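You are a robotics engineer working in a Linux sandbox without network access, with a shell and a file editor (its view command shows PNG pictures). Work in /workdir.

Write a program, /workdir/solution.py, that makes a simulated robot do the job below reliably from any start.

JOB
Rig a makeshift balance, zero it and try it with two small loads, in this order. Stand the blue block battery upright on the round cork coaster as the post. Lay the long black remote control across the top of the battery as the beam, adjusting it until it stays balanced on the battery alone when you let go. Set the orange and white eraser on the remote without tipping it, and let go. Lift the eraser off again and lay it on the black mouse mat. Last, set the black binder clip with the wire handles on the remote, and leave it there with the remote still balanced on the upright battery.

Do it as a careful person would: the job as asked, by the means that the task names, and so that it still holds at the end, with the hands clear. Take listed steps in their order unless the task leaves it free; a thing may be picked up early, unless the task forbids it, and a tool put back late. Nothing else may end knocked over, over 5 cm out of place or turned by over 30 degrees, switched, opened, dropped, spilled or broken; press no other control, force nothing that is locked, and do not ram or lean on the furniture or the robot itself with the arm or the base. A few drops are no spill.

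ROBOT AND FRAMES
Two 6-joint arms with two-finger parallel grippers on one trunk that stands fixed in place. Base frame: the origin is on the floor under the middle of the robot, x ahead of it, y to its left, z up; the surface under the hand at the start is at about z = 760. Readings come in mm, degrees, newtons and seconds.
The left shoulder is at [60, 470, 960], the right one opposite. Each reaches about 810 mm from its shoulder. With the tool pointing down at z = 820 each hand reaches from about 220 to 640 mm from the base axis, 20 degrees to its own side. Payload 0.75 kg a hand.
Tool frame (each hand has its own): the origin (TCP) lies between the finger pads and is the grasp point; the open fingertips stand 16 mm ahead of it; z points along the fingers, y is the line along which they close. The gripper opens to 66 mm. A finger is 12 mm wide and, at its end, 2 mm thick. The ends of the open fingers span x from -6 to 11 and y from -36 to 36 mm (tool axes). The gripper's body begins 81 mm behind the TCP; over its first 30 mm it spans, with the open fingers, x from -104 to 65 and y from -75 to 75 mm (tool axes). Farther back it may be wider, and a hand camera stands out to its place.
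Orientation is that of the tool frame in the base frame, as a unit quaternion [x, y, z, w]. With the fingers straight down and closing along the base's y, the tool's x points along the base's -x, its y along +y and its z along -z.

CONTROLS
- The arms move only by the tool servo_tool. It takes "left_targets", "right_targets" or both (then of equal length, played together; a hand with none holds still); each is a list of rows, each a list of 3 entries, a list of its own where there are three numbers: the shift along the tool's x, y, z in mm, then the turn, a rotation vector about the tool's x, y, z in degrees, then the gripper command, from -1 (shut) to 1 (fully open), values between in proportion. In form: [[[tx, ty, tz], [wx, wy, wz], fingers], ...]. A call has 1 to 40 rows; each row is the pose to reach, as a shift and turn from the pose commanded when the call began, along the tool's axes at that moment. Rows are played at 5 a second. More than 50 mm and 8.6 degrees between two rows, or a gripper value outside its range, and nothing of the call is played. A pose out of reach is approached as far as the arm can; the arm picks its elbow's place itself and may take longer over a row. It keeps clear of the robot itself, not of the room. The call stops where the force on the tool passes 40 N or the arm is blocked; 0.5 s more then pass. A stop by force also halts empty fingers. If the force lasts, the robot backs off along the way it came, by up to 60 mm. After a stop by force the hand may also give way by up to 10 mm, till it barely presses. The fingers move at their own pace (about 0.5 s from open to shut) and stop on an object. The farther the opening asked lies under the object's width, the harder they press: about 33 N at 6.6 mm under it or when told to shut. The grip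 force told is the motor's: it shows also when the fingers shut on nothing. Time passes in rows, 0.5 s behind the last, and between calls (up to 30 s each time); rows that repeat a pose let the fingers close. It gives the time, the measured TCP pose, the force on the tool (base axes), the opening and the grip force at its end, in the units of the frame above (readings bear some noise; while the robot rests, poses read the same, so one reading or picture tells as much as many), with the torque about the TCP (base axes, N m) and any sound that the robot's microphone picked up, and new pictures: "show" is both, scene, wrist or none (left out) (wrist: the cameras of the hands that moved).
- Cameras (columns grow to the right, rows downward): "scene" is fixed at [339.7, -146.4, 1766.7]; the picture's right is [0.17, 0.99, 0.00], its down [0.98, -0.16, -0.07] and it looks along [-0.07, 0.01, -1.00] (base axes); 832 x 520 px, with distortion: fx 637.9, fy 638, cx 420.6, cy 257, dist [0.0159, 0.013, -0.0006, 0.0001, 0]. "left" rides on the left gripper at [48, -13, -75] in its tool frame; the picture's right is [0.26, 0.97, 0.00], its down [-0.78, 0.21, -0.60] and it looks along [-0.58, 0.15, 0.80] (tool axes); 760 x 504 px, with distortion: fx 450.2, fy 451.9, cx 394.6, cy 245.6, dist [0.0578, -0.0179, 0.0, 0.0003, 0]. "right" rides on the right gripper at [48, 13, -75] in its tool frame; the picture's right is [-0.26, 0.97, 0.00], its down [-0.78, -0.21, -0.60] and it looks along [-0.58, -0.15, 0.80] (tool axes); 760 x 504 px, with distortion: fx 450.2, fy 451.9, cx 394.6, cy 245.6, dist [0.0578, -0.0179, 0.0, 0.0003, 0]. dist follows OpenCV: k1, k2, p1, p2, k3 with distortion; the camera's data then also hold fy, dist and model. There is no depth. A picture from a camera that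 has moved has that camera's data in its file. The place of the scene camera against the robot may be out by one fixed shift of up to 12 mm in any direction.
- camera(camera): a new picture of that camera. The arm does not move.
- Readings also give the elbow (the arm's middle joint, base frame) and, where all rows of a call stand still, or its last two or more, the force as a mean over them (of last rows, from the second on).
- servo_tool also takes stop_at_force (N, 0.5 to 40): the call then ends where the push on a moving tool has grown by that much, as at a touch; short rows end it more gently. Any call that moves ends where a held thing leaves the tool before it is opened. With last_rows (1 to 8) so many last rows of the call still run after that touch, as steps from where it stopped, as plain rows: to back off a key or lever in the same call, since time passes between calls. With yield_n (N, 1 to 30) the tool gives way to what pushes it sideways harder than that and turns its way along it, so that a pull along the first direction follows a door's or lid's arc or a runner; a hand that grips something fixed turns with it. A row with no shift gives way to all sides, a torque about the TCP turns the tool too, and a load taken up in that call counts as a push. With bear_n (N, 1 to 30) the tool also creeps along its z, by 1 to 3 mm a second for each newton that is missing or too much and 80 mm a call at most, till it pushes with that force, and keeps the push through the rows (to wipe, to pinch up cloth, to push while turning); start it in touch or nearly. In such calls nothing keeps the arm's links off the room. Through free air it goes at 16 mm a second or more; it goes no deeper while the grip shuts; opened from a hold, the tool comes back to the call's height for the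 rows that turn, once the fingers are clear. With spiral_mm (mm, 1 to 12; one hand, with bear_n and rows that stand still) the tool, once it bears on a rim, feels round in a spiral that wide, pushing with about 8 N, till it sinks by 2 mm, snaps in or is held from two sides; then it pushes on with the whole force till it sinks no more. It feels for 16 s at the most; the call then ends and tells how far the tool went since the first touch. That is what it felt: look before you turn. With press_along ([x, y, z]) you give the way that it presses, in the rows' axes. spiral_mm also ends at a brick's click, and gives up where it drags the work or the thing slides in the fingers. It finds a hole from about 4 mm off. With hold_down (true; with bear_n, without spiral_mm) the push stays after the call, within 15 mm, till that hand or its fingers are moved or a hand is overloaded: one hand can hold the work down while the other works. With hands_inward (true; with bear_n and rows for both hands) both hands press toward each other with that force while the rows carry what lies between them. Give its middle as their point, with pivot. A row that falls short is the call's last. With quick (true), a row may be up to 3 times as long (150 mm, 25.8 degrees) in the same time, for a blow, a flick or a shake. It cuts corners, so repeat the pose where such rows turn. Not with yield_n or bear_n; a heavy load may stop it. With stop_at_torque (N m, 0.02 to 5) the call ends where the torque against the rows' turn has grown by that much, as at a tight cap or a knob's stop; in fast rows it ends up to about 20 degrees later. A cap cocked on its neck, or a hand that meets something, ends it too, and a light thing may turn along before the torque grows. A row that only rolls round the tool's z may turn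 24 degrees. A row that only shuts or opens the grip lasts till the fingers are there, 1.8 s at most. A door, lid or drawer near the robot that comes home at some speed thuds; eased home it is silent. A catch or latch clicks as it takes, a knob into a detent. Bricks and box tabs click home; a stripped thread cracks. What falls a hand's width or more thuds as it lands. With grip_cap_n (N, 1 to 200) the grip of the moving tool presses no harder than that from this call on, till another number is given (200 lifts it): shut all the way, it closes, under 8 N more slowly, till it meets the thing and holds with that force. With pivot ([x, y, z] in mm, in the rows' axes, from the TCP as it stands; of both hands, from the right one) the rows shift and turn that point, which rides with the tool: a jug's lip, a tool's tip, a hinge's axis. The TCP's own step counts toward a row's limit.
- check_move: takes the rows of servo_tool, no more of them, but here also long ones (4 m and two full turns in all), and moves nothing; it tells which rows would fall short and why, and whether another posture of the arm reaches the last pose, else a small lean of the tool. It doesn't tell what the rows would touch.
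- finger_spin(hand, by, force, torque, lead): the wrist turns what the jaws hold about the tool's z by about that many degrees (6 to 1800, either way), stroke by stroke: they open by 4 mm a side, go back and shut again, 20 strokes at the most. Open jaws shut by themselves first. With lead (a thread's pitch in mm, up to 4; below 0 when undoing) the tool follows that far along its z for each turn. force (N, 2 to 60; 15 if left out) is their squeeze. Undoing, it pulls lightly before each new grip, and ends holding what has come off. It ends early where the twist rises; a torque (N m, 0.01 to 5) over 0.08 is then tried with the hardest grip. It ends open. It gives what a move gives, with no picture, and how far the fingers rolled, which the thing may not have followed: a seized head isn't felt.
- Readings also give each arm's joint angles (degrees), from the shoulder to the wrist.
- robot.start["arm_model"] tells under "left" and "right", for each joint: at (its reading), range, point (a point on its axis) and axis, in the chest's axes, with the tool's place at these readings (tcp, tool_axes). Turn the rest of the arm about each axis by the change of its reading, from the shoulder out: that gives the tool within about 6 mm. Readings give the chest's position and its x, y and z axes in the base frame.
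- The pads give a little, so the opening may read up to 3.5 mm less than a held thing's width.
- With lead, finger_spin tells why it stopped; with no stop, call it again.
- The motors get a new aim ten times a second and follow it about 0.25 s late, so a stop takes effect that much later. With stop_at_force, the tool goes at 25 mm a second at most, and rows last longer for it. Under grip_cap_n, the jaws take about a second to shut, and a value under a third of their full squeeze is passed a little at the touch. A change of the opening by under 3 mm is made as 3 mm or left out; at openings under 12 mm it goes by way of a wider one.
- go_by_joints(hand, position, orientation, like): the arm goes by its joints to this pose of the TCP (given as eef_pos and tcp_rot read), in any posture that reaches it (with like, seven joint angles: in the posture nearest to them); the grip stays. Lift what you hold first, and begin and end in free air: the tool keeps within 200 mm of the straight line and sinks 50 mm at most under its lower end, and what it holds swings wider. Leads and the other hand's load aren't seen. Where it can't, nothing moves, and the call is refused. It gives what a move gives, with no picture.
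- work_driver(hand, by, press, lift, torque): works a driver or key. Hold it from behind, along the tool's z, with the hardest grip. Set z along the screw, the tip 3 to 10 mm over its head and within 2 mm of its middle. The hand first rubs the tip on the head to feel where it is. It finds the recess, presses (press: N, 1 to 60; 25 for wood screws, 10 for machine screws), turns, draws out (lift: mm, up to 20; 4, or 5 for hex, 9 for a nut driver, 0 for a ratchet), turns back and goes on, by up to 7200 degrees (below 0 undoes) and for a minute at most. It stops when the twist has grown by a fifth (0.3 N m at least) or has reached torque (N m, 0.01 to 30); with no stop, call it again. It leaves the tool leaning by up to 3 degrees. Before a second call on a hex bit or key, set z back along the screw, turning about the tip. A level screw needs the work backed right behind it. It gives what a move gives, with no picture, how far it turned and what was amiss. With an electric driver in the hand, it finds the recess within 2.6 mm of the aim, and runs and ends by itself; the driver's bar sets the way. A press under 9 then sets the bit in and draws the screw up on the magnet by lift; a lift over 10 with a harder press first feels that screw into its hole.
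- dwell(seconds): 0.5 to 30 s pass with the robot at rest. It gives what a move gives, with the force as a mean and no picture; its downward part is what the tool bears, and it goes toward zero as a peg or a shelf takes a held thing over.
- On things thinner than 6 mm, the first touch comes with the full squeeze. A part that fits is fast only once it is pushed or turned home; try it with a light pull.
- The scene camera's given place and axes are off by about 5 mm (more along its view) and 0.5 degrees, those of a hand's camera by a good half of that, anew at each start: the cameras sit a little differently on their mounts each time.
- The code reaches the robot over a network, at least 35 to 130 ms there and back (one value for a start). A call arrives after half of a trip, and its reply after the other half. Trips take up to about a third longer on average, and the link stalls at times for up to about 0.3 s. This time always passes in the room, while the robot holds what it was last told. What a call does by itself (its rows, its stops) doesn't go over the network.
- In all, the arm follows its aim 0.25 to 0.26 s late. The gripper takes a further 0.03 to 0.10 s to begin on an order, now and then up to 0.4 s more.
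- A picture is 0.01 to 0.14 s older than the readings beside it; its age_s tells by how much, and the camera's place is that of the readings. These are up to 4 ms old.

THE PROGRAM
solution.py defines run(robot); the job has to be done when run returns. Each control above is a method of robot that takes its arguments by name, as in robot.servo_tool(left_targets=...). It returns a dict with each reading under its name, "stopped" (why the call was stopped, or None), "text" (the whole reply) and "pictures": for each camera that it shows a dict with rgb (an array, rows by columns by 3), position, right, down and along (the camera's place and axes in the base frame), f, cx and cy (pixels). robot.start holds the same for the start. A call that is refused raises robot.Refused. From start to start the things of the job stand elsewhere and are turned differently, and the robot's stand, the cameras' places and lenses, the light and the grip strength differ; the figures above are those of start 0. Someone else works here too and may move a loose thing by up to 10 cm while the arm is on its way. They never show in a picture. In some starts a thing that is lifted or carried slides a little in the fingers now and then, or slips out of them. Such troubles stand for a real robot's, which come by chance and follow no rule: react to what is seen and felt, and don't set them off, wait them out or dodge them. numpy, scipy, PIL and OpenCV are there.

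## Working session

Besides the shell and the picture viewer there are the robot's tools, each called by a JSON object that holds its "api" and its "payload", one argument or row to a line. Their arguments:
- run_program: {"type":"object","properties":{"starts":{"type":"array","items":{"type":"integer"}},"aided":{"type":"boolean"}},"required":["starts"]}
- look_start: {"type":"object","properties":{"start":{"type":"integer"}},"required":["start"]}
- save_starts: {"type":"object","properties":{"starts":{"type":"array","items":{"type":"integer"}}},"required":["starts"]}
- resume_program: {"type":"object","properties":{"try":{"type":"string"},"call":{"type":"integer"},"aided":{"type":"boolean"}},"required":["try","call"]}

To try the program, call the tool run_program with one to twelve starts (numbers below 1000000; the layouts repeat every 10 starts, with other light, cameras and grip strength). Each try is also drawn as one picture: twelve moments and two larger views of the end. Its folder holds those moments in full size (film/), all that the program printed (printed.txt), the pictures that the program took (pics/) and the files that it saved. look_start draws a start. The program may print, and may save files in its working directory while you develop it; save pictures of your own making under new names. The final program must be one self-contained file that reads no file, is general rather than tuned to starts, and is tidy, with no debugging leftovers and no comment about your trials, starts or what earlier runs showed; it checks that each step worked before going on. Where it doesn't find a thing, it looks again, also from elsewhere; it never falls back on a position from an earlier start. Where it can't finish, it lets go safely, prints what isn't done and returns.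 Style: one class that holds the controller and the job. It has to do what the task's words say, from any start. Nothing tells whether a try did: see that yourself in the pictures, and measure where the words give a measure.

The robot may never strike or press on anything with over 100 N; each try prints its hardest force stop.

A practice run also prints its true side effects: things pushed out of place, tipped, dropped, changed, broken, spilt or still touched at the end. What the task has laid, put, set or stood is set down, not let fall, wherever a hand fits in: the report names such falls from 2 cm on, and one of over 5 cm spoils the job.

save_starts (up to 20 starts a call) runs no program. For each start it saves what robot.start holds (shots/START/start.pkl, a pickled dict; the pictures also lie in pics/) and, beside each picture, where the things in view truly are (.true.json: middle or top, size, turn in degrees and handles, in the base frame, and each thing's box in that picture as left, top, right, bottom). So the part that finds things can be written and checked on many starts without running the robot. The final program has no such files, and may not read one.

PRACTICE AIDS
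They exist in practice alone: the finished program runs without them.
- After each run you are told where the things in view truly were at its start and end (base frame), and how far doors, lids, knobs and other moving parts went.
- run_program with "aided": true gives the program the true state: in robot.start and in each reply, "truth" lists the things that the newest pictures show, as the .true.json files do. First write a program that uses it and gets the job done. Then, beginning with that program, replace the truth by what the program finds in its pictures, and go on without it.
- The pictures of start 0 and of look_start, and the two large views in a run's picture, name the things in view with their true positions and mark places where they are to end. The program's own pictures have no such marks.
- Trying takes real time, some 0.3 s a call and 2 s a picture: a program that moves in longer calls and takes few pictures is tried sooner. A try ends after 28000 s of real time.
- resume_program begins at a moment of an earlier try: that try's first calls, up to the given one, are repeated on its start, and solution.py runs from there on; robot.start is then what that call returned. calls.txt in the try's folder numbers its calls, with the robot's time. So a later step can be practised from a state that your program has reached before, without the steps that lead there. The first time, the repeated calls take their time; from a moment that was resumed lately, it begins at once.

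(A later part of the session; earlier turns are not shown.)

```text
Setback: the left hand does not see the battery
Setback: the left hand does not see the battery
Setback: the left hand does not see the battery
Setback: the left hand does not see the battery
Setback: the left hand does not see the battery
Setback: the left hand does not see the battery
Setback: the left hand does not see the battery
Setback: the left hand does not see the battery
Setback: the left hand does not see the battery
Setback: the left hand does not see the battery
Not done: balance the remote on the battery; set the eraser on the remote; lay the eraser on the mouse mat; set the binder clip on the remote.
calls 326 pictures 63 real 1045 s events 0

start 103: the program ran to its end; ended at 906 s after 327 calls; force stops 0; side effects: none; picture: runs/015_start103/film.png
truly, at the start (base frame, mm): block battery middle [410.0, -180.0, 787.0], turned -90.0 degrees; coaster middle [430.0, -60.0, 766.0], turned -90.0 degrees; remote control middle [283.0, 124.0, 769.0], turned 13.0 degrees; eraser middle [330.0, -50.0, 769.0], turned -90.0 degrees; mouse mat middle [422.0, -143.0, 761.0], turned -91.0 degrees; binder clip middle [330.0, -160.0, 771.0], turned 0.0 degrees; number pad enter key middle [370.0, 47.0, 786.0], slid to -0.0 (shut 0.0, open 4.0); number pad dot key middle [360.0, 66.0, 785.0], slid to -0.0 (shut 0.0, open 4.0); number pad three key middle [379.0, 66.0, 786.0], slid to -0.0 (shut 0.0, open 4.0); number pad six key middle [398.0, 67.0, 787.0], slid to -0.0 (shut 0.0, open 4.0); number pad plus key middle [408.0, 48.0, 788.0], slid to -0.0 (shut 0.0, open 4.0); number pad two key middle [379.0, 85.0, 786.0], slid to -0.0 (shut 0.0, open 4.0); number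 pad zero key middle [360.0, 95.0, 785.0], slid to -0.0 (shut 0.0, open 4.0); number pad five key middle [398.0, 86.0, 787.0], slid to -0.0 (shut 0.0, open 4.0); number pad nine key middle [417.0, 67.0, 788.0], slid to -0.0 (shut 0.0, open 4.0); number pad one key middle [379.0, 104.0, 786.0], slid to -0.0 (shut 0.0, open 4.0)
truly, at the end (base frame, mm): block battery middle [430.0, -57.0, 793.0], turned -55.0 degrees; coaster middle [430.0, -60.0, 766.0], turned -90.0 degrees; remote control middle [283.0, 124.0, 769.0], turned 13.0 degrees; eraser middle [330.0, -50.0, 769.0], turned -90.0 degrees; mouse mat middle [422.0, -142.0, 761.0], turned -91.0 degrees; binder clip middle [330.0, -160.0, 771.0], turned 0.0 degrees; space key middle [357.0, 335.0, 785.0], slid to -0.0 (shut 0.0, open 4.0); second alt key middle [358.0, 264.0, 785.0], slid to -0.0 (shut 0.0, open 4.0); n key middle [377.0, 319.0, 786.0], slid to -0.0 (shut 0.0, open 4.0); m key middle [377.0, 300.0, 786.0], slid to -0.0 (shut 0.0, open 4.0); b key middle [376.0, 338.0, 786.0], slid to -0.0 (shut 0.0, open 4.0); comma key middle [377.0, 281.0, 786.0], slid to -0.0 (shut 0.0, open 4.0); fn key middle [358.0, 240.0, 785.0], slid to -0.0 (shut 0.0, open 4.0); v key middle [376.0, 357.0, 786.0], slid to -0.0 (shut 0.0, open 4.0); dot key middle [377.0, 262.0, 786.0], slid to -0.0 (shut 0.0, open 4.0); j key middle [396.0, 309.0, 787.0], slid to -0.0 (shut 0.0, open 4.0)
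truly, parts that move: number pad enter key slides from 0 (shut) to 4 (open) mm: -0 at the start, -0 to -0 on the way, -0 at the end; number pad dot key slides from 0 (shut) to 4 (open) mm: -0 at the start, -0 to -0 on the way, -0 at the end; number pad three key slides from 0 (shut) to 4 (open) mm: -0 at the start, -0 to -0 on the way, -0 at the end; number pad six key slides from 0 (shut) to 4 (open) mm: -0 at the start, -0 to -0 on the way, -0 at the end; number pad plus key slides from 0 (shut) to 4 (open) mm: -0 at the start, -0 to -0 on the way, -0 at the end; number pad two key slides from 0 (shut) to 4 (open) mm: -0 at the start, -0 to -0 on the way, -0 at the end; number pad zero key slides from 0 (shut) to 4 (open) mm: -0 at the start, -0 to -0 on the way, -0 at the end; number pad five key slides from 0 (shut) to 4 (open) mm: -0 at the start, -0 to -0 on the way, -0 at the end
Setback: the left hand does not see the battery
Setback: the left hand does not see the battery
Setback: the left hand does not see the battery
Setback: the left hand does not see the battery
Setback: the left hand does not see the battery
Setback: the left hand does not see the battery
Setback: the left hand does not see the battery
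Setback: the left hand does not see the battery
Setback: the left hand does not see the battery
Setback: the left hand does not see the battery
Setback: the left hand does not see the battery
Setback: the left hand does not see the battery
Setback: the left hand does not see the battery
Setback: the left hand does not see the battery
Setback: the left hand does not see the battery
Setback: the left hand does not see the battery
Setback: the left hand does not see the battery
Setback: the left hand does not see the battery
Setback: the left hand does not see the battery
Setback: the left hand does not see the battery
Not done: balance the remote on the battery; set the eraser on the remote; lay the eraser on the mouse mat; set the binder clip on the remote.
calls 328 pictures 63 real 1050 s events 0

start 104: the program ran to its end; ended at 858 s after 320 calls; force stops 0; side effects: none; picture: runs/015_start104/film.png
truly, at the start (base frame, mm): block battery middle [410.0, -130.0, 787.0], turned -90.0 degrees; coaster middle [430.0, -10.0, 766.0], turned -90.0 degrees; remote control middle [279.0, 190.0, 769.0], turned -172.0 degrees; eraser middle [330.0, 0.0, 769.0], turned -90.0 degrees; mouse mat middle [421.0, -93.0, 761.0], turned -91.0 degrees; binder clip middle [330.0, -110.0, 771.0], turned 0.0 degrees; computer glass door middle [549.0, -281.0, 996.0], turned to 0.0 degrees (shut 0.0, open 48.0); number pad dot key middle [360.0, 116.0, 785.0], slid to -0.0 (shut 0.0, open 4.0); number pad enter key middle [370.0, 97.0, 786.0], slid to -0.0 (shut 0.0, open 4.0); number pad zero key middle [360.0, 145.0, 785.0], slid to -0.0 (shut 0.0, open 4.0); number pad three key middle [379.0, 116.0, 786.0], slid to -0.0 (shut 0.0, open 4.0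); number pad two key middle [379.0, 135.0, 786.0], slid to -0.0 (shut 0.0, open 4.0); number pad one key middle [379.0, 154.0, 786.0], slid to -0.0 (shut 0.0, open 4.0); number pad six key middle [398.0, 116.0, 787.0], slid to -0.0 (shut 0.0, open 4.0); right key middle [359.0, 178.0, 785.0], slid to -0.0 (shut 0.0, open 4.0); number pad five key middle [398.0, 135.0, 787.0], slid to -0.0 (shut 0.0, open 4.0)
truly, at the end (base frame, mm): block battery middle [433.0, -8.0, 793.0], turned -52.0 degrees; coaster middle [430.0, -10.0, 766.0], turned -90.0 degrees; remote control middle [279.0, 190.0, 769.0], turned -172.0 degrees; eraser middle [330.0, 0.0, 769.0], turned -90.0 degrees; mouse mat middle [421.0, -93.0, 761.0], turned -91.0 degrees; binder clip middle [330.0, -110.0, 771.0], turned 0.0 degrees; second alt key middle [358.0, 314.0, 785.0], slid to -0.0 (shut 0.0, open 4.0); fn key middle [358.0, 290.0, 785.0], slid to -0.0 (shut 0.0, open 4.0); menu key middle [359.0, 266.0, 785.0], slid to -0.0 (shut 0.0, open 4.0); dot key middle [377.0, 312.0, 786.0], slid to -0.0 (shut 0.0, open 4.0); slash key middle [377.0, 292.0, 786.0], slid to -0.0 (shut 0.0, open 4.0); comma key middle [377.0, 331.0, 786.0], slid to -0.0 (shut 0.0, open 4.0); m key middle [377.0, 350.0, 786.0], slid to -0.0 (shut 0.0, open 4.0); second ctrl key middle [359.0, 242.0, 785.0], slid to -0.0 (shut 0.0, open 4.0); space key middle [358.0, 385.0, 785.0], slid to -0.0 (shut 0.0, open 4.0); second shift key middle [378.0, 257.0, 786.0], slid to -0.0 (shut 0.0, open 4.0)
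truly, parts that move: computer glass door turns from 0 (shut) to 48 (open) degrees: 0 at the start, 0 to 0 on the way, 0 at the end; number pad dot key slides from 0 (shut) to 4 (open) mm: -0 at the start, -0 to -0 on the way, -0 at the end; number pad enter key slides from 0 (shut) to 4 (open) mm: -0 at the start, -0 to -0 on the way, -0 at the end; number pad zero key slides from 0 (shut) to 4 (open) mm: -0 at the start, -0 to -0 on the way, -0 at the end; number pad three key slides from 0 (shut) to 4 (open) mm: -0 at the start, -0 to -0 on the way, -0 at the end; number pad two key slides from 0 (shut) to 4 (open) mm: -0 at the start, -0 to -0 on the way, -0 at the end; number pad one key slides from 0 (shut) to 4 (open) mm: -0 at the start, -0 to -0 on the way, -0 at the end; number pad six key slides from 0 (shut) to 4 (open) mm: -0 at the start, -0 to -0 on the way, -0 at the end
Setback: the left hand does not see the battery
Setback: the left hand does not see the battery
Setback: the left hand does not see the battery
Setback: the left hand does not see the battery
Setback: the left hand does not see the battery
Setback: the left hand does not see the battery
Setback: the left hand does not see the battery
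Setback: the left hand does not see the battery
Setback: the left hand does not see the battery
Setback: the left hand does not see the battery
Setback: the left hand does not see the battery
Setback: the left hand does not see the battery
Setback: the left hand does not see the battery
Setback: the left hand does not see the battery
Setback: the left hand does not see the battery
Setback: the left hand does not see the battery
Setback: the left hand does not see the battery
Setback: the left hand does not see the battery
Setback: the left hand does not see the battery
Setback: the left hand does not see the battery
Not done: balance the remote on the battery; set the eraser on the remote; lay the eraser on the mouse mat; set the binder clip on the remote.
calls 321 pictures 63 real 1006 s events 0

start 105: the program ran to its end; ended at 555 s after 289 calls; force stops 0; side effects: none; picture: runs/015_start105/film.png
truly, at the start (base frame, mm): block battery middle [460.0, -130.0, 787.0], turned -90.0 degrees; coaster middle [480.0, -10.0, 766.0], turned -90.0 degrees; remote control middle [336.0, 164.0, 769.0], turned -179.0 degrees; eraser middle [380.0, 0.0, 769.0], turned -90.0 degrees; mouse mat middle [471.0, -93.0, 761.0], turned -91.0 degrees; binder clip middle [380.0, -110.0, 771.0], turned 0.0 degrees; number pad zero key middle [410.0, 145.0, 785.0], slid to -0.0 (shut 0.0, open 4.0); right key middle [409.0, 178.0, 785.0], slid to -0.0 (shut 0.0, open 4.0); number pad one key middle [429.0, 154.0, 786.0], slid to -0.0 (shut 0.0, open 4.0); number pad two key middle [429.0, 135.0, 786.0], slid to -0.0 (shut 0.0, open 4.0); number pad dot key middle [410.0, 116.0, 785.0], slid to -0.0 (shut 0.0, open 4.0); down key middle [409.0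, 197.0, 785.0], slid to -0.0 (shut 0.0, open 4.0); number pad three key middle [429.0, 116.0, 786.0], slid to -0.0 (shut 0.0, open 4.0); number pad four key middle [448.0, 155.0, 787.0], slid to -0.0 (shut 0.0, open 4.0); up key middle [428.0, 197.0, 786.0], slid to -0.0 (shut 0.0, open 4.0); number pad five key middle [448.0, 135.0, 787.0], slid to -0.0 (shut 0.0, open 4.0)
truly, at the end (base frame, mm): block battery middle [485.0, -7.0, 793.0], turned -48.0 degrees; coaster middle [481.0, -10.0, 766.0], turned -90.0 degrees; remote control middle [483.0, -6.0, 826.0], turned -136.0 degrees; eraser middle [473.0, -137.0, 769.0], turned -140.0 degrees; mouse mat middle [472.0, -92.0, 761.0], turned -91.0 degrees; binder clip middle [493.0, 3.0, 841.0], turned -46.0 degrees; second alt key middle [408.0, 314.0, 785.0], slid to -0.0 (shut 0.0, open 4.0); fn key middle [408.0, 290.0, 785.0], slid to -0.0 (shut 0.0, open 4.0); menu key middle [409.0, 266.0, 785.0], slid to -0.0 (shut 0.0, open 4.0); second ctrl key middle [409.0, 242.0, 785.0], slid to -0.0 (shut 0.0, open 4.0); dot key middle [427.0, 311.0, 786.0], slid to -0.0 (shut 0.0, open 4.0); slash key middle [427.0, 292.0, 786.0], slid to -0.0 (shut 0.0, open 4.0); comma key middle [427.0, 331.0, 786.0], slid to -0.0 (shut 0.0, open 4.0); space key middle [408.0, 385.0, 785.0], slid to -0.0 (shut 0.0, open 4.0); m key middle [427.0, 350.0, 786.0], slid to -0.0 (shut 0.0, open 4.0); second shift key middle [428.0, 257.0, 786.0], slid to -0.0 (shut 0.0, open 4.0)
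truly, parts that move: number pad zero key slides from 0 (shut) to 4 (open) mm: -0 at the start, -0 to -0 on the way, -0 at the end; right key slides from 0 (shut) to 4 (open) mm: -0 at the start, -0 to -0 on the way, -0 at the end; number pad one key slides from 0 (shut) to 4 (open) mm: -0 at the start, -0 to -0 on the way, -0 at the end; number pad two key slides from 0 (shut) to 4 (open) mm: -0 at the start, -0 to -0 on the way, -0 at the end; number pad dot key slides from 0 (shut) to 4 (open) mm: -0 at the start, -0 to -0 on the way, -0 at the end; down key slides from 0 (shut) to 4 (open) mm: -0 at the start, -0 to -0 on the way, -0 at the end; number pad three key slides from 0 (shut) to 4 (open) mm: -0 at the start, -0 to -0 on the way, -0 at the end; number pad four key slides from 0 (shut) to 4 (open) mm: -0 at the start, -0 to -0 on the way, -0 at the end
The job is done.
calls 290 pictures 59 real 811 s events 2

start 106: the program ran to its end; ended at 691 s after 348 calls; force stops 0; side effects: none; picture: runs/015_start106/film.png
truly, at the start (base frame, mm): block battery middle [410.0, -130.0, 787.0], turned -90.0 degrees; coaster middle [430.0, -10.0, 766.0], turned -90.0 degrees; remote control middle [285.0, 171.0, 769.0], turned 175.0 degrees; eraser middle [330.0, 0.0, 769.0], turned -90.0 degrees; mouse mat middle [421.0, -93.0, 761.0], turned -91.0 degrees; binder clip middle [330.0, -110.0, 771.0], turned 0.0 degrees; computer glass door middle [549.0, -281.0, 996.0], turned to 0.0 degrees (shut 0.0, open 48.0); back thumb button middle [489.0, -157.0, 784.0], slid to -0.0 (shut 0.0, open 1.0); forward thumb button middle [488.0, -141.0, 784.0], slid to -0.0 (shut 0.0, open 1.0); left mouse button middle [502.0, -119.0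, 789.0], slid to -0.0 (shut 0.0, open 1.0); scroll wheel middle [517.0, -118.0, 786.0], turned to -0.0 degrees (shut 0.0, open 360.0); computer mouse middle [520.0, -150.0, 783.0], turned 0.0 degrees; right mouse button middle [532.0, -117.0, 789.0], slid to -0.0 (shut 0.0, open 1.0); number pad enter key middle [370.0, 97.0, 786.0], slid to -0.0 (shut 0.0, open 4.0); number pad dot key middle [360.0, 116.0, 785.0], slid to -0.0 (shut 0.0, open 4.0); monitor power button middle [615.0, -34.0, 945.0], slid to -0.0 (shut 0.0, open 2.0)
truly, at the end (base frame, mm): block battery middle [433.0, -8.0, 793.0], turned -51.0 degrees; coaster middle [430.0, -10.0, 766.0], turned -90.0 degrees; remote control middle [431.0, -7.0, 826.0], turned -141.0 degrees; eraser middle [421.0, -136.0, 769.0], turned -137.0 degrees; mouse mat middle [422.0, -92.0, 761.0], turned -91.0 degrees; binder clip middle [446.0, 4.0, 840.0], turned -51.0 degrees; second alt key middle [358.0, 314.0, 785.0], slid to -0.0 (shut 0.0, open 4.0); fn key middle [358.0, 290.0, 785.0], slid to -0.0 (shut 0.0, open 4.0); menu key middle [359.0, 266.0, 785.0], slid to -0.0 (shut 0.0, open 4.0); dot key middle [377.0, 312.0, 786.0], slid to -0.0 (shut 0.0, open 4.0); slash key middle [377.0, 292.0, 786.0], slid to -0.0 (shut 0.0, open 4.0); comma key middle [377.0, 331.0, 786.0], slid to -0.0 (shut 0.0, open 4.0); second ctrl key middle [359.0, 242.0, 785.0], slid to -0.0 (shut 0.0, open 4.0); m key middle [377.0, 350.0, 786.0], slid to -0.0 (shut 0.0, open 4.0); space key middle [358.0, 385.0, 785.0], slid to -0.0 (shut 0.0, open 4.0); second shift key middle [378.0, 257.0, 786.0], slid to -0.0 (shut 0.0, open 4.0)
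truly, parts that move: computer glass door turns from 0 (shut) to 48 (open) degrees: 0 at the start, 0 to 0 on the way, 0 at the end; back thumb button slides from 0 (shut) to 1 (open) mm: -0 at the start, -0 to -0 on the way, -0 at the end; forward thumb button slides from 0 (shut) to 1 (open) mm: -0 at the start, -0 to -0 on the way, -0 at the end; left mouse button slides from 0 (shut) to 1 (open) mm: -0 at the start, -0 to -0 on the way, -0 at the end; scroll wheel turns from 0 (shut) to 360 (open) degrees: -0 at the start, -0 to -0 on the way, -0 at the end; right mouse button slides from 0 (shut) to 1 (open) mm: -0 at the start, -0 to -0 on the way, -0 at the end; number pad enter key slides from 0 (shut) to 4 (open) mm: -0 at the start, -0 to -0 on the way, -0 at the end; number pad dot key slides from 0 (shut) to 4 (open) mm: -0 at the start, -0 to -0 on the way, -0 at the end
Setback: the left hand does not see the battery
Setback: the left hand does not see the battery
Setback: stopped in row 9 (right hand): the held thing left the tool; the commanded pose is now the measured one
The job is done.
calls 349 pictures 71 real 1008 s events 4

start 107: the program ran to its end; ended at 934 s after 323 calls; force stops 0; side effects: none; picture: runs/015_start107/film.png
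truly, at the start (base frame, mm): block battery middle [460.0, -130.0, 787.0], turned -90.0 degrees; coaster middle [480.0, -10.0, 766.0], turned -90.0 degrees; remote control middle [330.0, 177.0, 769.0], turned 5.0 degrees; eraser middle [380.0, 0.0, 769.0], turned -90.0 degrees; mouse mat middle [471.0, -93.0, 761.0], turned -91.0 degrees; binder clip middle [380.0, -110.0, 771.0], turned 0.0 degrees; number pad enter key middle [420.0, 97.0, 786.0], slid to -0.0 (shut 0.0, open 4.0); number pad dot key middle [410.0, 116.0, 785.0], slid to -0.0 (shut 0.0, open 4.0); number pad three key middle [429.0, 116.0, 786.0], slid to -0.0 (shut 0.0, open 4.0); number pad zero key middle [410.0, 145.0, 785.0], slid to -0.0 (shut 0.0, open 4.0); number pad two key middle [429.0, 135.0, 786.0], slid to -0.0 (shut 0.0, open 4.0); number pad six key middle [448.0, 116.0, 787.0], slid to -0.0 (shut 0.0, open 4.0); number pad plus key middle [458.0, 97.0, 788.0], slid to -0.0 (shut 0.0, open 4.0); number pad one key middle [429.0, 154.0, 786.0], slid to -0.0 (shut 0.0, open 4.0); number pad five key middle [448.0, 135.0, 787.0], slid to -0.0 (shut 0.0, open 4.0); number pad nine key middle [467.0, 117.0, 788.0], slid to -0.0 (shut 0.0, open 4.0)
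truly, at the end (base frame, mm): block battery middle [482.0, -6.0, 793.0], turned -49.0 degrees; coaster middle [480.0, -10.0, 766.0], turned -90.0 degrees; remote control middle [330.0, 177.0, 769.0], turned 5.0 degrees; eraser middle [380.0, 0.0, 769.0], turned -90.0 degrees; mouse mat middle [471.0, -93.0, 761.0], turned -91.0 degrees; binder clip middle [380.0, -110.0, 771.0], turned 0.0 degrees; second alt key middle [408.0, 314.0, 785.0], slid to -0.0 (shut 0.0, open 4.0); fn key middle [408.0, 290.0, 785.0], slid to -0.0 (shut 0.0, open 4.0); menu key middle [409.0, 266.0, 785.0], slid to -0.0 (shut 0.0, open 4.0); second ctrl key middle [409.0, 242.0, 785.0], slid to -0.0 (shut 0.0, open 4.0); dot key middle [427.0, 311.0, 786.0], slid to -0.0 (shut 0.0, open 4.0); space key middle [408.0, 385.0, 785.0], slid to -0.0 (shut 0.0, open 4.0); slash key middle [427.0, 292.0, 786.0], slid to -0.0 (shut 0.0, open 4.0); comma key middle [427.0, 331.0, 786.0], slid to -0.0 (shut 0.0, open 4.0); m key middle [427.0, 350.0, 786.0], slid to -0.0 (shut 0.0, open 4.0); second shift key middle [428.0, 257.0, 786.0], slid to -0.0 (shut 0.0, open 4.0)
truly, parts that move: number pad enter key slides from 0 (shut) to 4 (open) mm: -0 at the start, -0 to -0 on the way, -0 at the end; number pad dot key slides from 0 (shut) to 4 (open) mm: -0 at the start, -0 to -0 on the way, -0 at the end; number pad three key slides from 0 (shut) to 4 (open) mm: -0 at the start, -0 to -0 on the way, -0 at the end; number pad zero key slides from 0 (shut) to 4 (open) mm: -0 at the start, -0 to -0 on the way, -0 at the end; number pad two key slides from 0 (shut) to 4 (open) mm: -0 at the start, -0 to -0 on the way, -0 at the end; number pad six key slides from 0 (shut) to 4 (open) mm: -0 at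 the start, -0 to -0 on the way, -0 at the end; number pad plus key slides from 0 (shut) to 4 (open) mm: -0 at the start, -0 to -0 on the way, -0 at the end; number pad one key slides from 0 (shut) to 4 (open) mm: -0 at the start, -0 to -0 on the way, -0 at the end
Setback: the left hand does not see the battery
Setback: the left hand does not see the battery
Setback: the left hand does not see the battery
Setback: the left hand does not see the battery
Setback: the left hand does not see the battery
Setback: the left hand does not see the battery
Setback: the left hand does not see the battery
Setback: the left hand does not see the battery
Setback: the left hand does not see the battery
Setback: the left hand does not see the battery
Setback: the left hand does not see the battery
Setback: the left hand does not see the battery
Setback: the left hand does not see the battery
Setback: the left hand does not see the battery
Setback: the left hand does not see the battery
Setback: the left hand does not see the battery
Setback: the left hand does not see the battery
Setback: the left hand does not see the battery
Setback: the left hand does not see the battery
Setback: the left hand does not see the battery
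Not done: balance the remote on the battery; set the eraser on the remote; lay the eraser on the mouse mat; set the binder clip on the remote.
calls 324 pictures 63 real 1068 s events 0

start 108: the program ran to its end; ended at 907 s after 327 calls; force stops 0; side effects: none; picture: runs/015_start108/film.png
truly, at the start (base frame, mm): block battery middle [460.0, -130.0, 787.0], turned -90.0 degrees; coaster middle [480.0, -10.0, 766.0], turned -90.0 degrees; remote control middle [329.0, 173.0, 769.0], turned -169.0 degrees; eraser middle [380.0, 0.0, 769.0], turned -90.0 degrees; mouse mat middle [471.0, -93.0, 761.0], turned -91.0 degrees; binder clip middle [380.0, -110.0, 771.0], turned 0.0 degrees; computer glass door middle [599.0, -281.0, 996.0], turned to 0.0 degrees (shut 0.0, open 48.0); number pad dot key middle [410.0, 116.0, 785.0], slid to -0.0 (shut 0.0, open 4.0); number pad enter key middle [420.0, 97.0, 786.0], slid to -0.0 (shut 0.0, open 4.0); number pad zero key middle [410.0, 145.0, 785.0], slid to -0.0 (shut 0.0, open 4.0); number pad three key middle [429.0, 116.0, 786.0], slid to -0.0 (shut 0.0, open 4.0); number pad two key middle [429.0, 135.0, 786.0], slid to -0.0 (shut 0.0, open 4.0); right key middle [409.0, 178.0, 785.0], slid to -0.0 (shut 0.0, open 4.0); number pad one key middle [429.0, 154.0, 786.0], slid to -0.0 (shut 0.0, open 4.0); number pad six key middle [448.0, 116.0, 787.0], slid to -0.0 (shut 0.0, open 4.0); down key middle [409.0, 197.0, 785.0], slid to -0.0 (shut 0.0, open 4.0)
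truly, at the end (base frame, mm): block battery middle [484.0, -7.0, 793.0], turned -49.0 degrees; coaster middle [480.0, -10.0, 766.0], turned -90.0 degrees; remote control middle [329.0, 173.0, 769.0], turned -169.0 degrees; eraser middle [380.0, 0.0, 769.0], turned -90.0 degrees; mouse mat middle [472.0, -93.0, 761.0], turned -91.0 degrees; binder clip middle [380.0, -110.0, 771.0], turned 0.0 degrees; second alt key middle [408.0, 314.0, 785.0], slid to -0.0 (shut 0.0, open 4.0); fn key middle [408.0, 290.0, 785.0], slid to -0.0 (shut 0.0, open 4.0); menu key middle [409.0, 266.0, 785.0], slid to -0.0 (shut 0.0, open 4.0); second ctrl key middle [409.0, 242.0, 785.0], slid to -0.0 (shut 0.0, open 4.0); dot key middle [427.0, 311.0, 786.0], slid to -0.0 (shut 0.0, open 4.0); slash key middle [427.0, 292.0, 786.0], slid to -0.0 (shut 0.0, open 4.0); comma key middle [427.0, 331.0, 786.0], slid to -0.0 (shut 0.0, open 4.0); space key middle [408.0, 385.0, 785.0], slid to -0.0 (shut 0.0, open 4.0); m key middle [427.0, 350.0, 786.0], slid to -0.0 (shut 0.0, open 4.0); second shift key middle [428.0, 257.0, 786.0], slid to -0.0 (shut 0.0, open 4.0)
truly, parts that move: computer glass door turns from 0 (shut) to 48 (open) degrees: 0 at the start, 0 to 0 on the way, 0 at the end; number pad dot key slides from 0 (shut) to 4 (open) mm: -0 at the start, -0 to -0 on the way, -0 at the end; number pad enter key slides from 0 (shut) to 4 (open) mm: -0 at the start, -0 to -0 on the way, -0 at the end; number pad zero key slides from 0 (shut) to 4 (open) mm: -0 at the start, -0 to -0 on the way, -0 at the end; number pad three key slides from 0 (shut) to 4 (open) mm: -0 at the start, -0 to -0 on the way, -0 at the end; number pad two key slides from 0 (shut) to 4 (open) mm: -0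 at the start, -0 to -0 on the way, -0 at the end; right key slides from 0 (shut) to 4 (open) mm: -0 at the start, -0 to -0 on the way, -0 at the end; number pad one key slides from 0 (shut) to 4 (open) mm: -0 at the start, -0 to -0 on the way, -0 at the end
Setback: the left hand does not see the battery
Setback: the left hand does not see the battery
Setback: the left hand does not see the battery
Setback: the left hand does not see the battery
Setback: the left hand does not see the battery
Setback: the left hand does not see the battery
Setback: the left hand does not see the battery
Setback: the left hand does not see the battery
Setback: the left hand does not see the battery
Setback: the left hand does not see the battery
Setback: the left hand does not see the battery
Setback: the left hand does not see the battery
Setback: the left hand does not see the battery
Setback: the left hand does not see the battery
Setback: the left hand does not see the battery
Setback: the left hand does not see the battery
Setback: the left hand does not see the battery
Setback: the left hand does not see the battery
Setback: the left hand does not see the battery
Setback: the left hand does not see the battery
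Not done: balance the remote on the battery; set the eraser on the remote; lay the eraser on the mouse mat; set the binder clip on the remote.
calls 328 pictures 63 real 1050 s events 0

start 109: the program ran to its end; ended at 1009 s after 393 calls; force stops 0; side effects: none; picture: runs/015_start109/film.png
truly, at the start (base frame, mm): block battery middle [460.0, -180.0, 787.0], turned -90.0 degrees; coaster middle [480.0, -60.0, 766.0], turned -90.0 degrees; remote control middle [330.0, 121.0, 769.0], turned -10.0 degrees; eraser middle [380.0, -50.0, 769.0], turned -90.0 degrees; mouse mat middle [471.0, -143.0, 761.0], turned -91.0 degrees; binder clip middle [380.0, -160.0, 771.0], turned 0.0 degrees; computer glass door middle [599.0, -331.0, 996.0], turned to 0.0 degrees (shut 0.0, open 48.0); back thumb button middle [539.0, -207.0, 784.0], slid to -0.0 (shut 0.0, open 1.0); forward thumb button middle [538.0, -191.0, 784.0], slid to -0.0 (shut 0.0, open 1.0); left mouse button middle [552.0, -169.0, 789.0], slid to -0.0 (shut 0.0, open 1.0); scroll wheel middle [567.0, -168.0, 786.0], turned to -0.0 degrees (shut 0.0, open 360.0); computer mouse middle [570.0, -200.0, 783.0], turned 0.0 degrees; number pad dot key middle [410.0, 66.0, 785.0], slid to -0.0 (shut 0.0, open 4.0); number pad zero key middle [410.0, 95.0, 785.0], slid to -0.0 (shut 0.0, open 4.0); right mouse button middle [582.0, -167.0, 789.0], slid to -0.0 (shut 0.0, open 1.0); number pad enter key middle [420.0, 47.0, 786.0], slid to -0.0 (shut 0.0, open 4.0)
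truly, at the end (base frame, mm): block battery middle [481.0, -60.0, 793.0], turned -52.0 degrees; coaster middle [480.0, -60.0, 766.0], turned -90.0 degrees; remote control middle [330.0, 121.0, 769.0], turned -10.0 degrees; eraser middle [380.0, -50.0, 769.0], turned -90.0 degrees; mouse mat middle [471.0, -143.0, 761.0], turned -91.0 degrees; binder clip middle [380.0, -160.0, 771.0], turned 0.0 degrees; space key middle [408.0, 335.0, 785.0], slid to -0.0 (shut 0.0, open 4.0); second alt key middle [408.0, 264.0, 785.0], slid to -0.0 (shut 0.0, open 4.0); n key middle [427.0, 319.0, 786.0], slid to -0.0 (shut 0.0, open 4.0); m key middle [427.0, 300.0, 786.0], slid to -0.0 (shut 0.0, open 4.0); fn key middle [408.0, 240.0, 785.0], slid to -0.0 (shut 0.0, open 4.0); b key middle [427.0, 338.0, 786.0], slid to -0.0 (shut 0.0, open 4.0); comma key middle [427.0, 281.0, 786.0], slid to -0.0 (shut 0.0, open 4.0); v key middle [426.0, 357.0, 786.0], slid to -0.0 (shut 0.0, open 4.0); dot key middle [427.0, 261.0, 786.0], slid to -0.0 (shut 0.0, open 4.0); alt key middle [407.0, 407.0, 785.0], slid to -0.0 (shut 0.0, open 4.0)
truly, parts that move: computer glass door turns from 0 (shut) to 48 (open) degrees: 0 at the start, 0 to 0 on the way, 0 at the end; back thumb button slides from 0 (shut) to 1 (open) mm: -0 at the start, -0 to -0 on the way, -0 at the end; forward thumb button slides from 0 (shut) to 1 (open) mm: -0 at the start, -0 to -0 on the way, -0 at the end; left mouse button slides from 0 (shut) to 1 (open) mm: -0 at the start, -0 to -0 on the way, -0 at the end; scroll wheel turns from 0 (shut) to 360 (open) degrees: -0 at the start, -0 to -0 on the way, -0 at the end; number pad dot key slides from 0 (shut) to 4 (open) mm: -0 at the start, -0 to -0 on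 the way, -0 at the end; number pad zero key slides from 0 (shut) to 4 (open) mm: -0 at the start, -0 to -0 on the way, -0 at the end; right mouse button slides from 0 (shut) to 1 (open) mm: -0 at the start, -0 to -0 on the way, -0 at the end
Setback: the views of the left hand do not agree
Setback: the views of the left hand do not agree
Setback: the views of the left hand do not agree
Setback: the views of the left hand do not agree
Setback: the views of the left hand do not agree
Setback: the left hand does not see the battery
Setback: the left hand does not see the battery
Setback: the left hand does not see the battery
Setback: the left hand does not see the battery
Setback: the left hand does not see the battery
Setback: the left hand does not see the battery
Setback: the left hand does not see the battery
Setback: the left hand does not see the battery
Setback: the left hand does not see the battery
Setback: the left hand does not see the battery
Setback: the left hand does not see the battery
Setback: the left hand does not see the battery
Setback: the left hand does not see the battery
Setback: the left hand does not see the battery
Setback: the left hand does not see the battery
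Not done: balance the remote on the battery; set the eraser on the remote; lay the eraser on the mouse mat; set the binder clip on the remote.
calls 394 pictures 93 real 1182 s events 2
```

```bash
cd /workdir && ls && ls src dev runs | head -120 && wc -l src/*.py && cat dev/mk.sh dev/ev.sh
```

```text
__pycache__
dev
pics
runs
shots
solution.py
src
start0
dev:
base.py
base2.py
base3.py
clipgeo.py
crops.py
e1.py
e2.py
e3.py
e4.py
e5.py
e6.py
e7.py
e8.py
e9.py
errfit.py
ev.sh
fing.py
gt.py
harness.py
idplot.py
idstat.py
idstat2.py
kin.py
lag.py
lay.py
load.py
maxim.py
mk.sh
mkres.py
mont.py
noise.py
off.py
ortho.py
shapefit.py
src_v1
t1.py
t_clip.py
t_confirm.py
t_find.py
t_scene.py
t_z.py
vis0.py

runs:
002_start0
003_start5
004_start0
004_start7
005_start0
006_start0
006_start13
006_start7
007_start0
008_start0
009_start0
010_start0
011_start0
012_start0
013_start1
013_start2
013_start3
013_start4
013_start5
013_start6
014_start5
014_start7
014_start8
014_start9
015_start100
015_start101
015_start102
015_start103
015_start104
015_start105
015_start106
015_start107
015_start108
015_start109

src:
p1_helpers.py
p1b_const.py
p2_ctl.py
p3_move.py
p4_job.py
  366 src/p1_helpers.py
   56 src/p1b_const.py
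  172 src/p2_ctl.py
  143 src/p3_move.py
  264 src/p4_job.py
 1001 total
#!/bin/bash
cd /workdir; cat $(ls src/p[0-9]*.py | LC_ALL=C sort) dev/harness.py > solution.py; python3 -m py_compile solution.py && wc -l solution.py
#!/bin/bash
# events of a batch
for d in /workdir/runs/$1_*; do echo "== $(basename $d) $(grep -c PROGRESS $d/trace.txt) passes"; grep -E "EVENT|None|Error" $d/trace.txt | cut -c1-170 | head -${2:-12}; done
```

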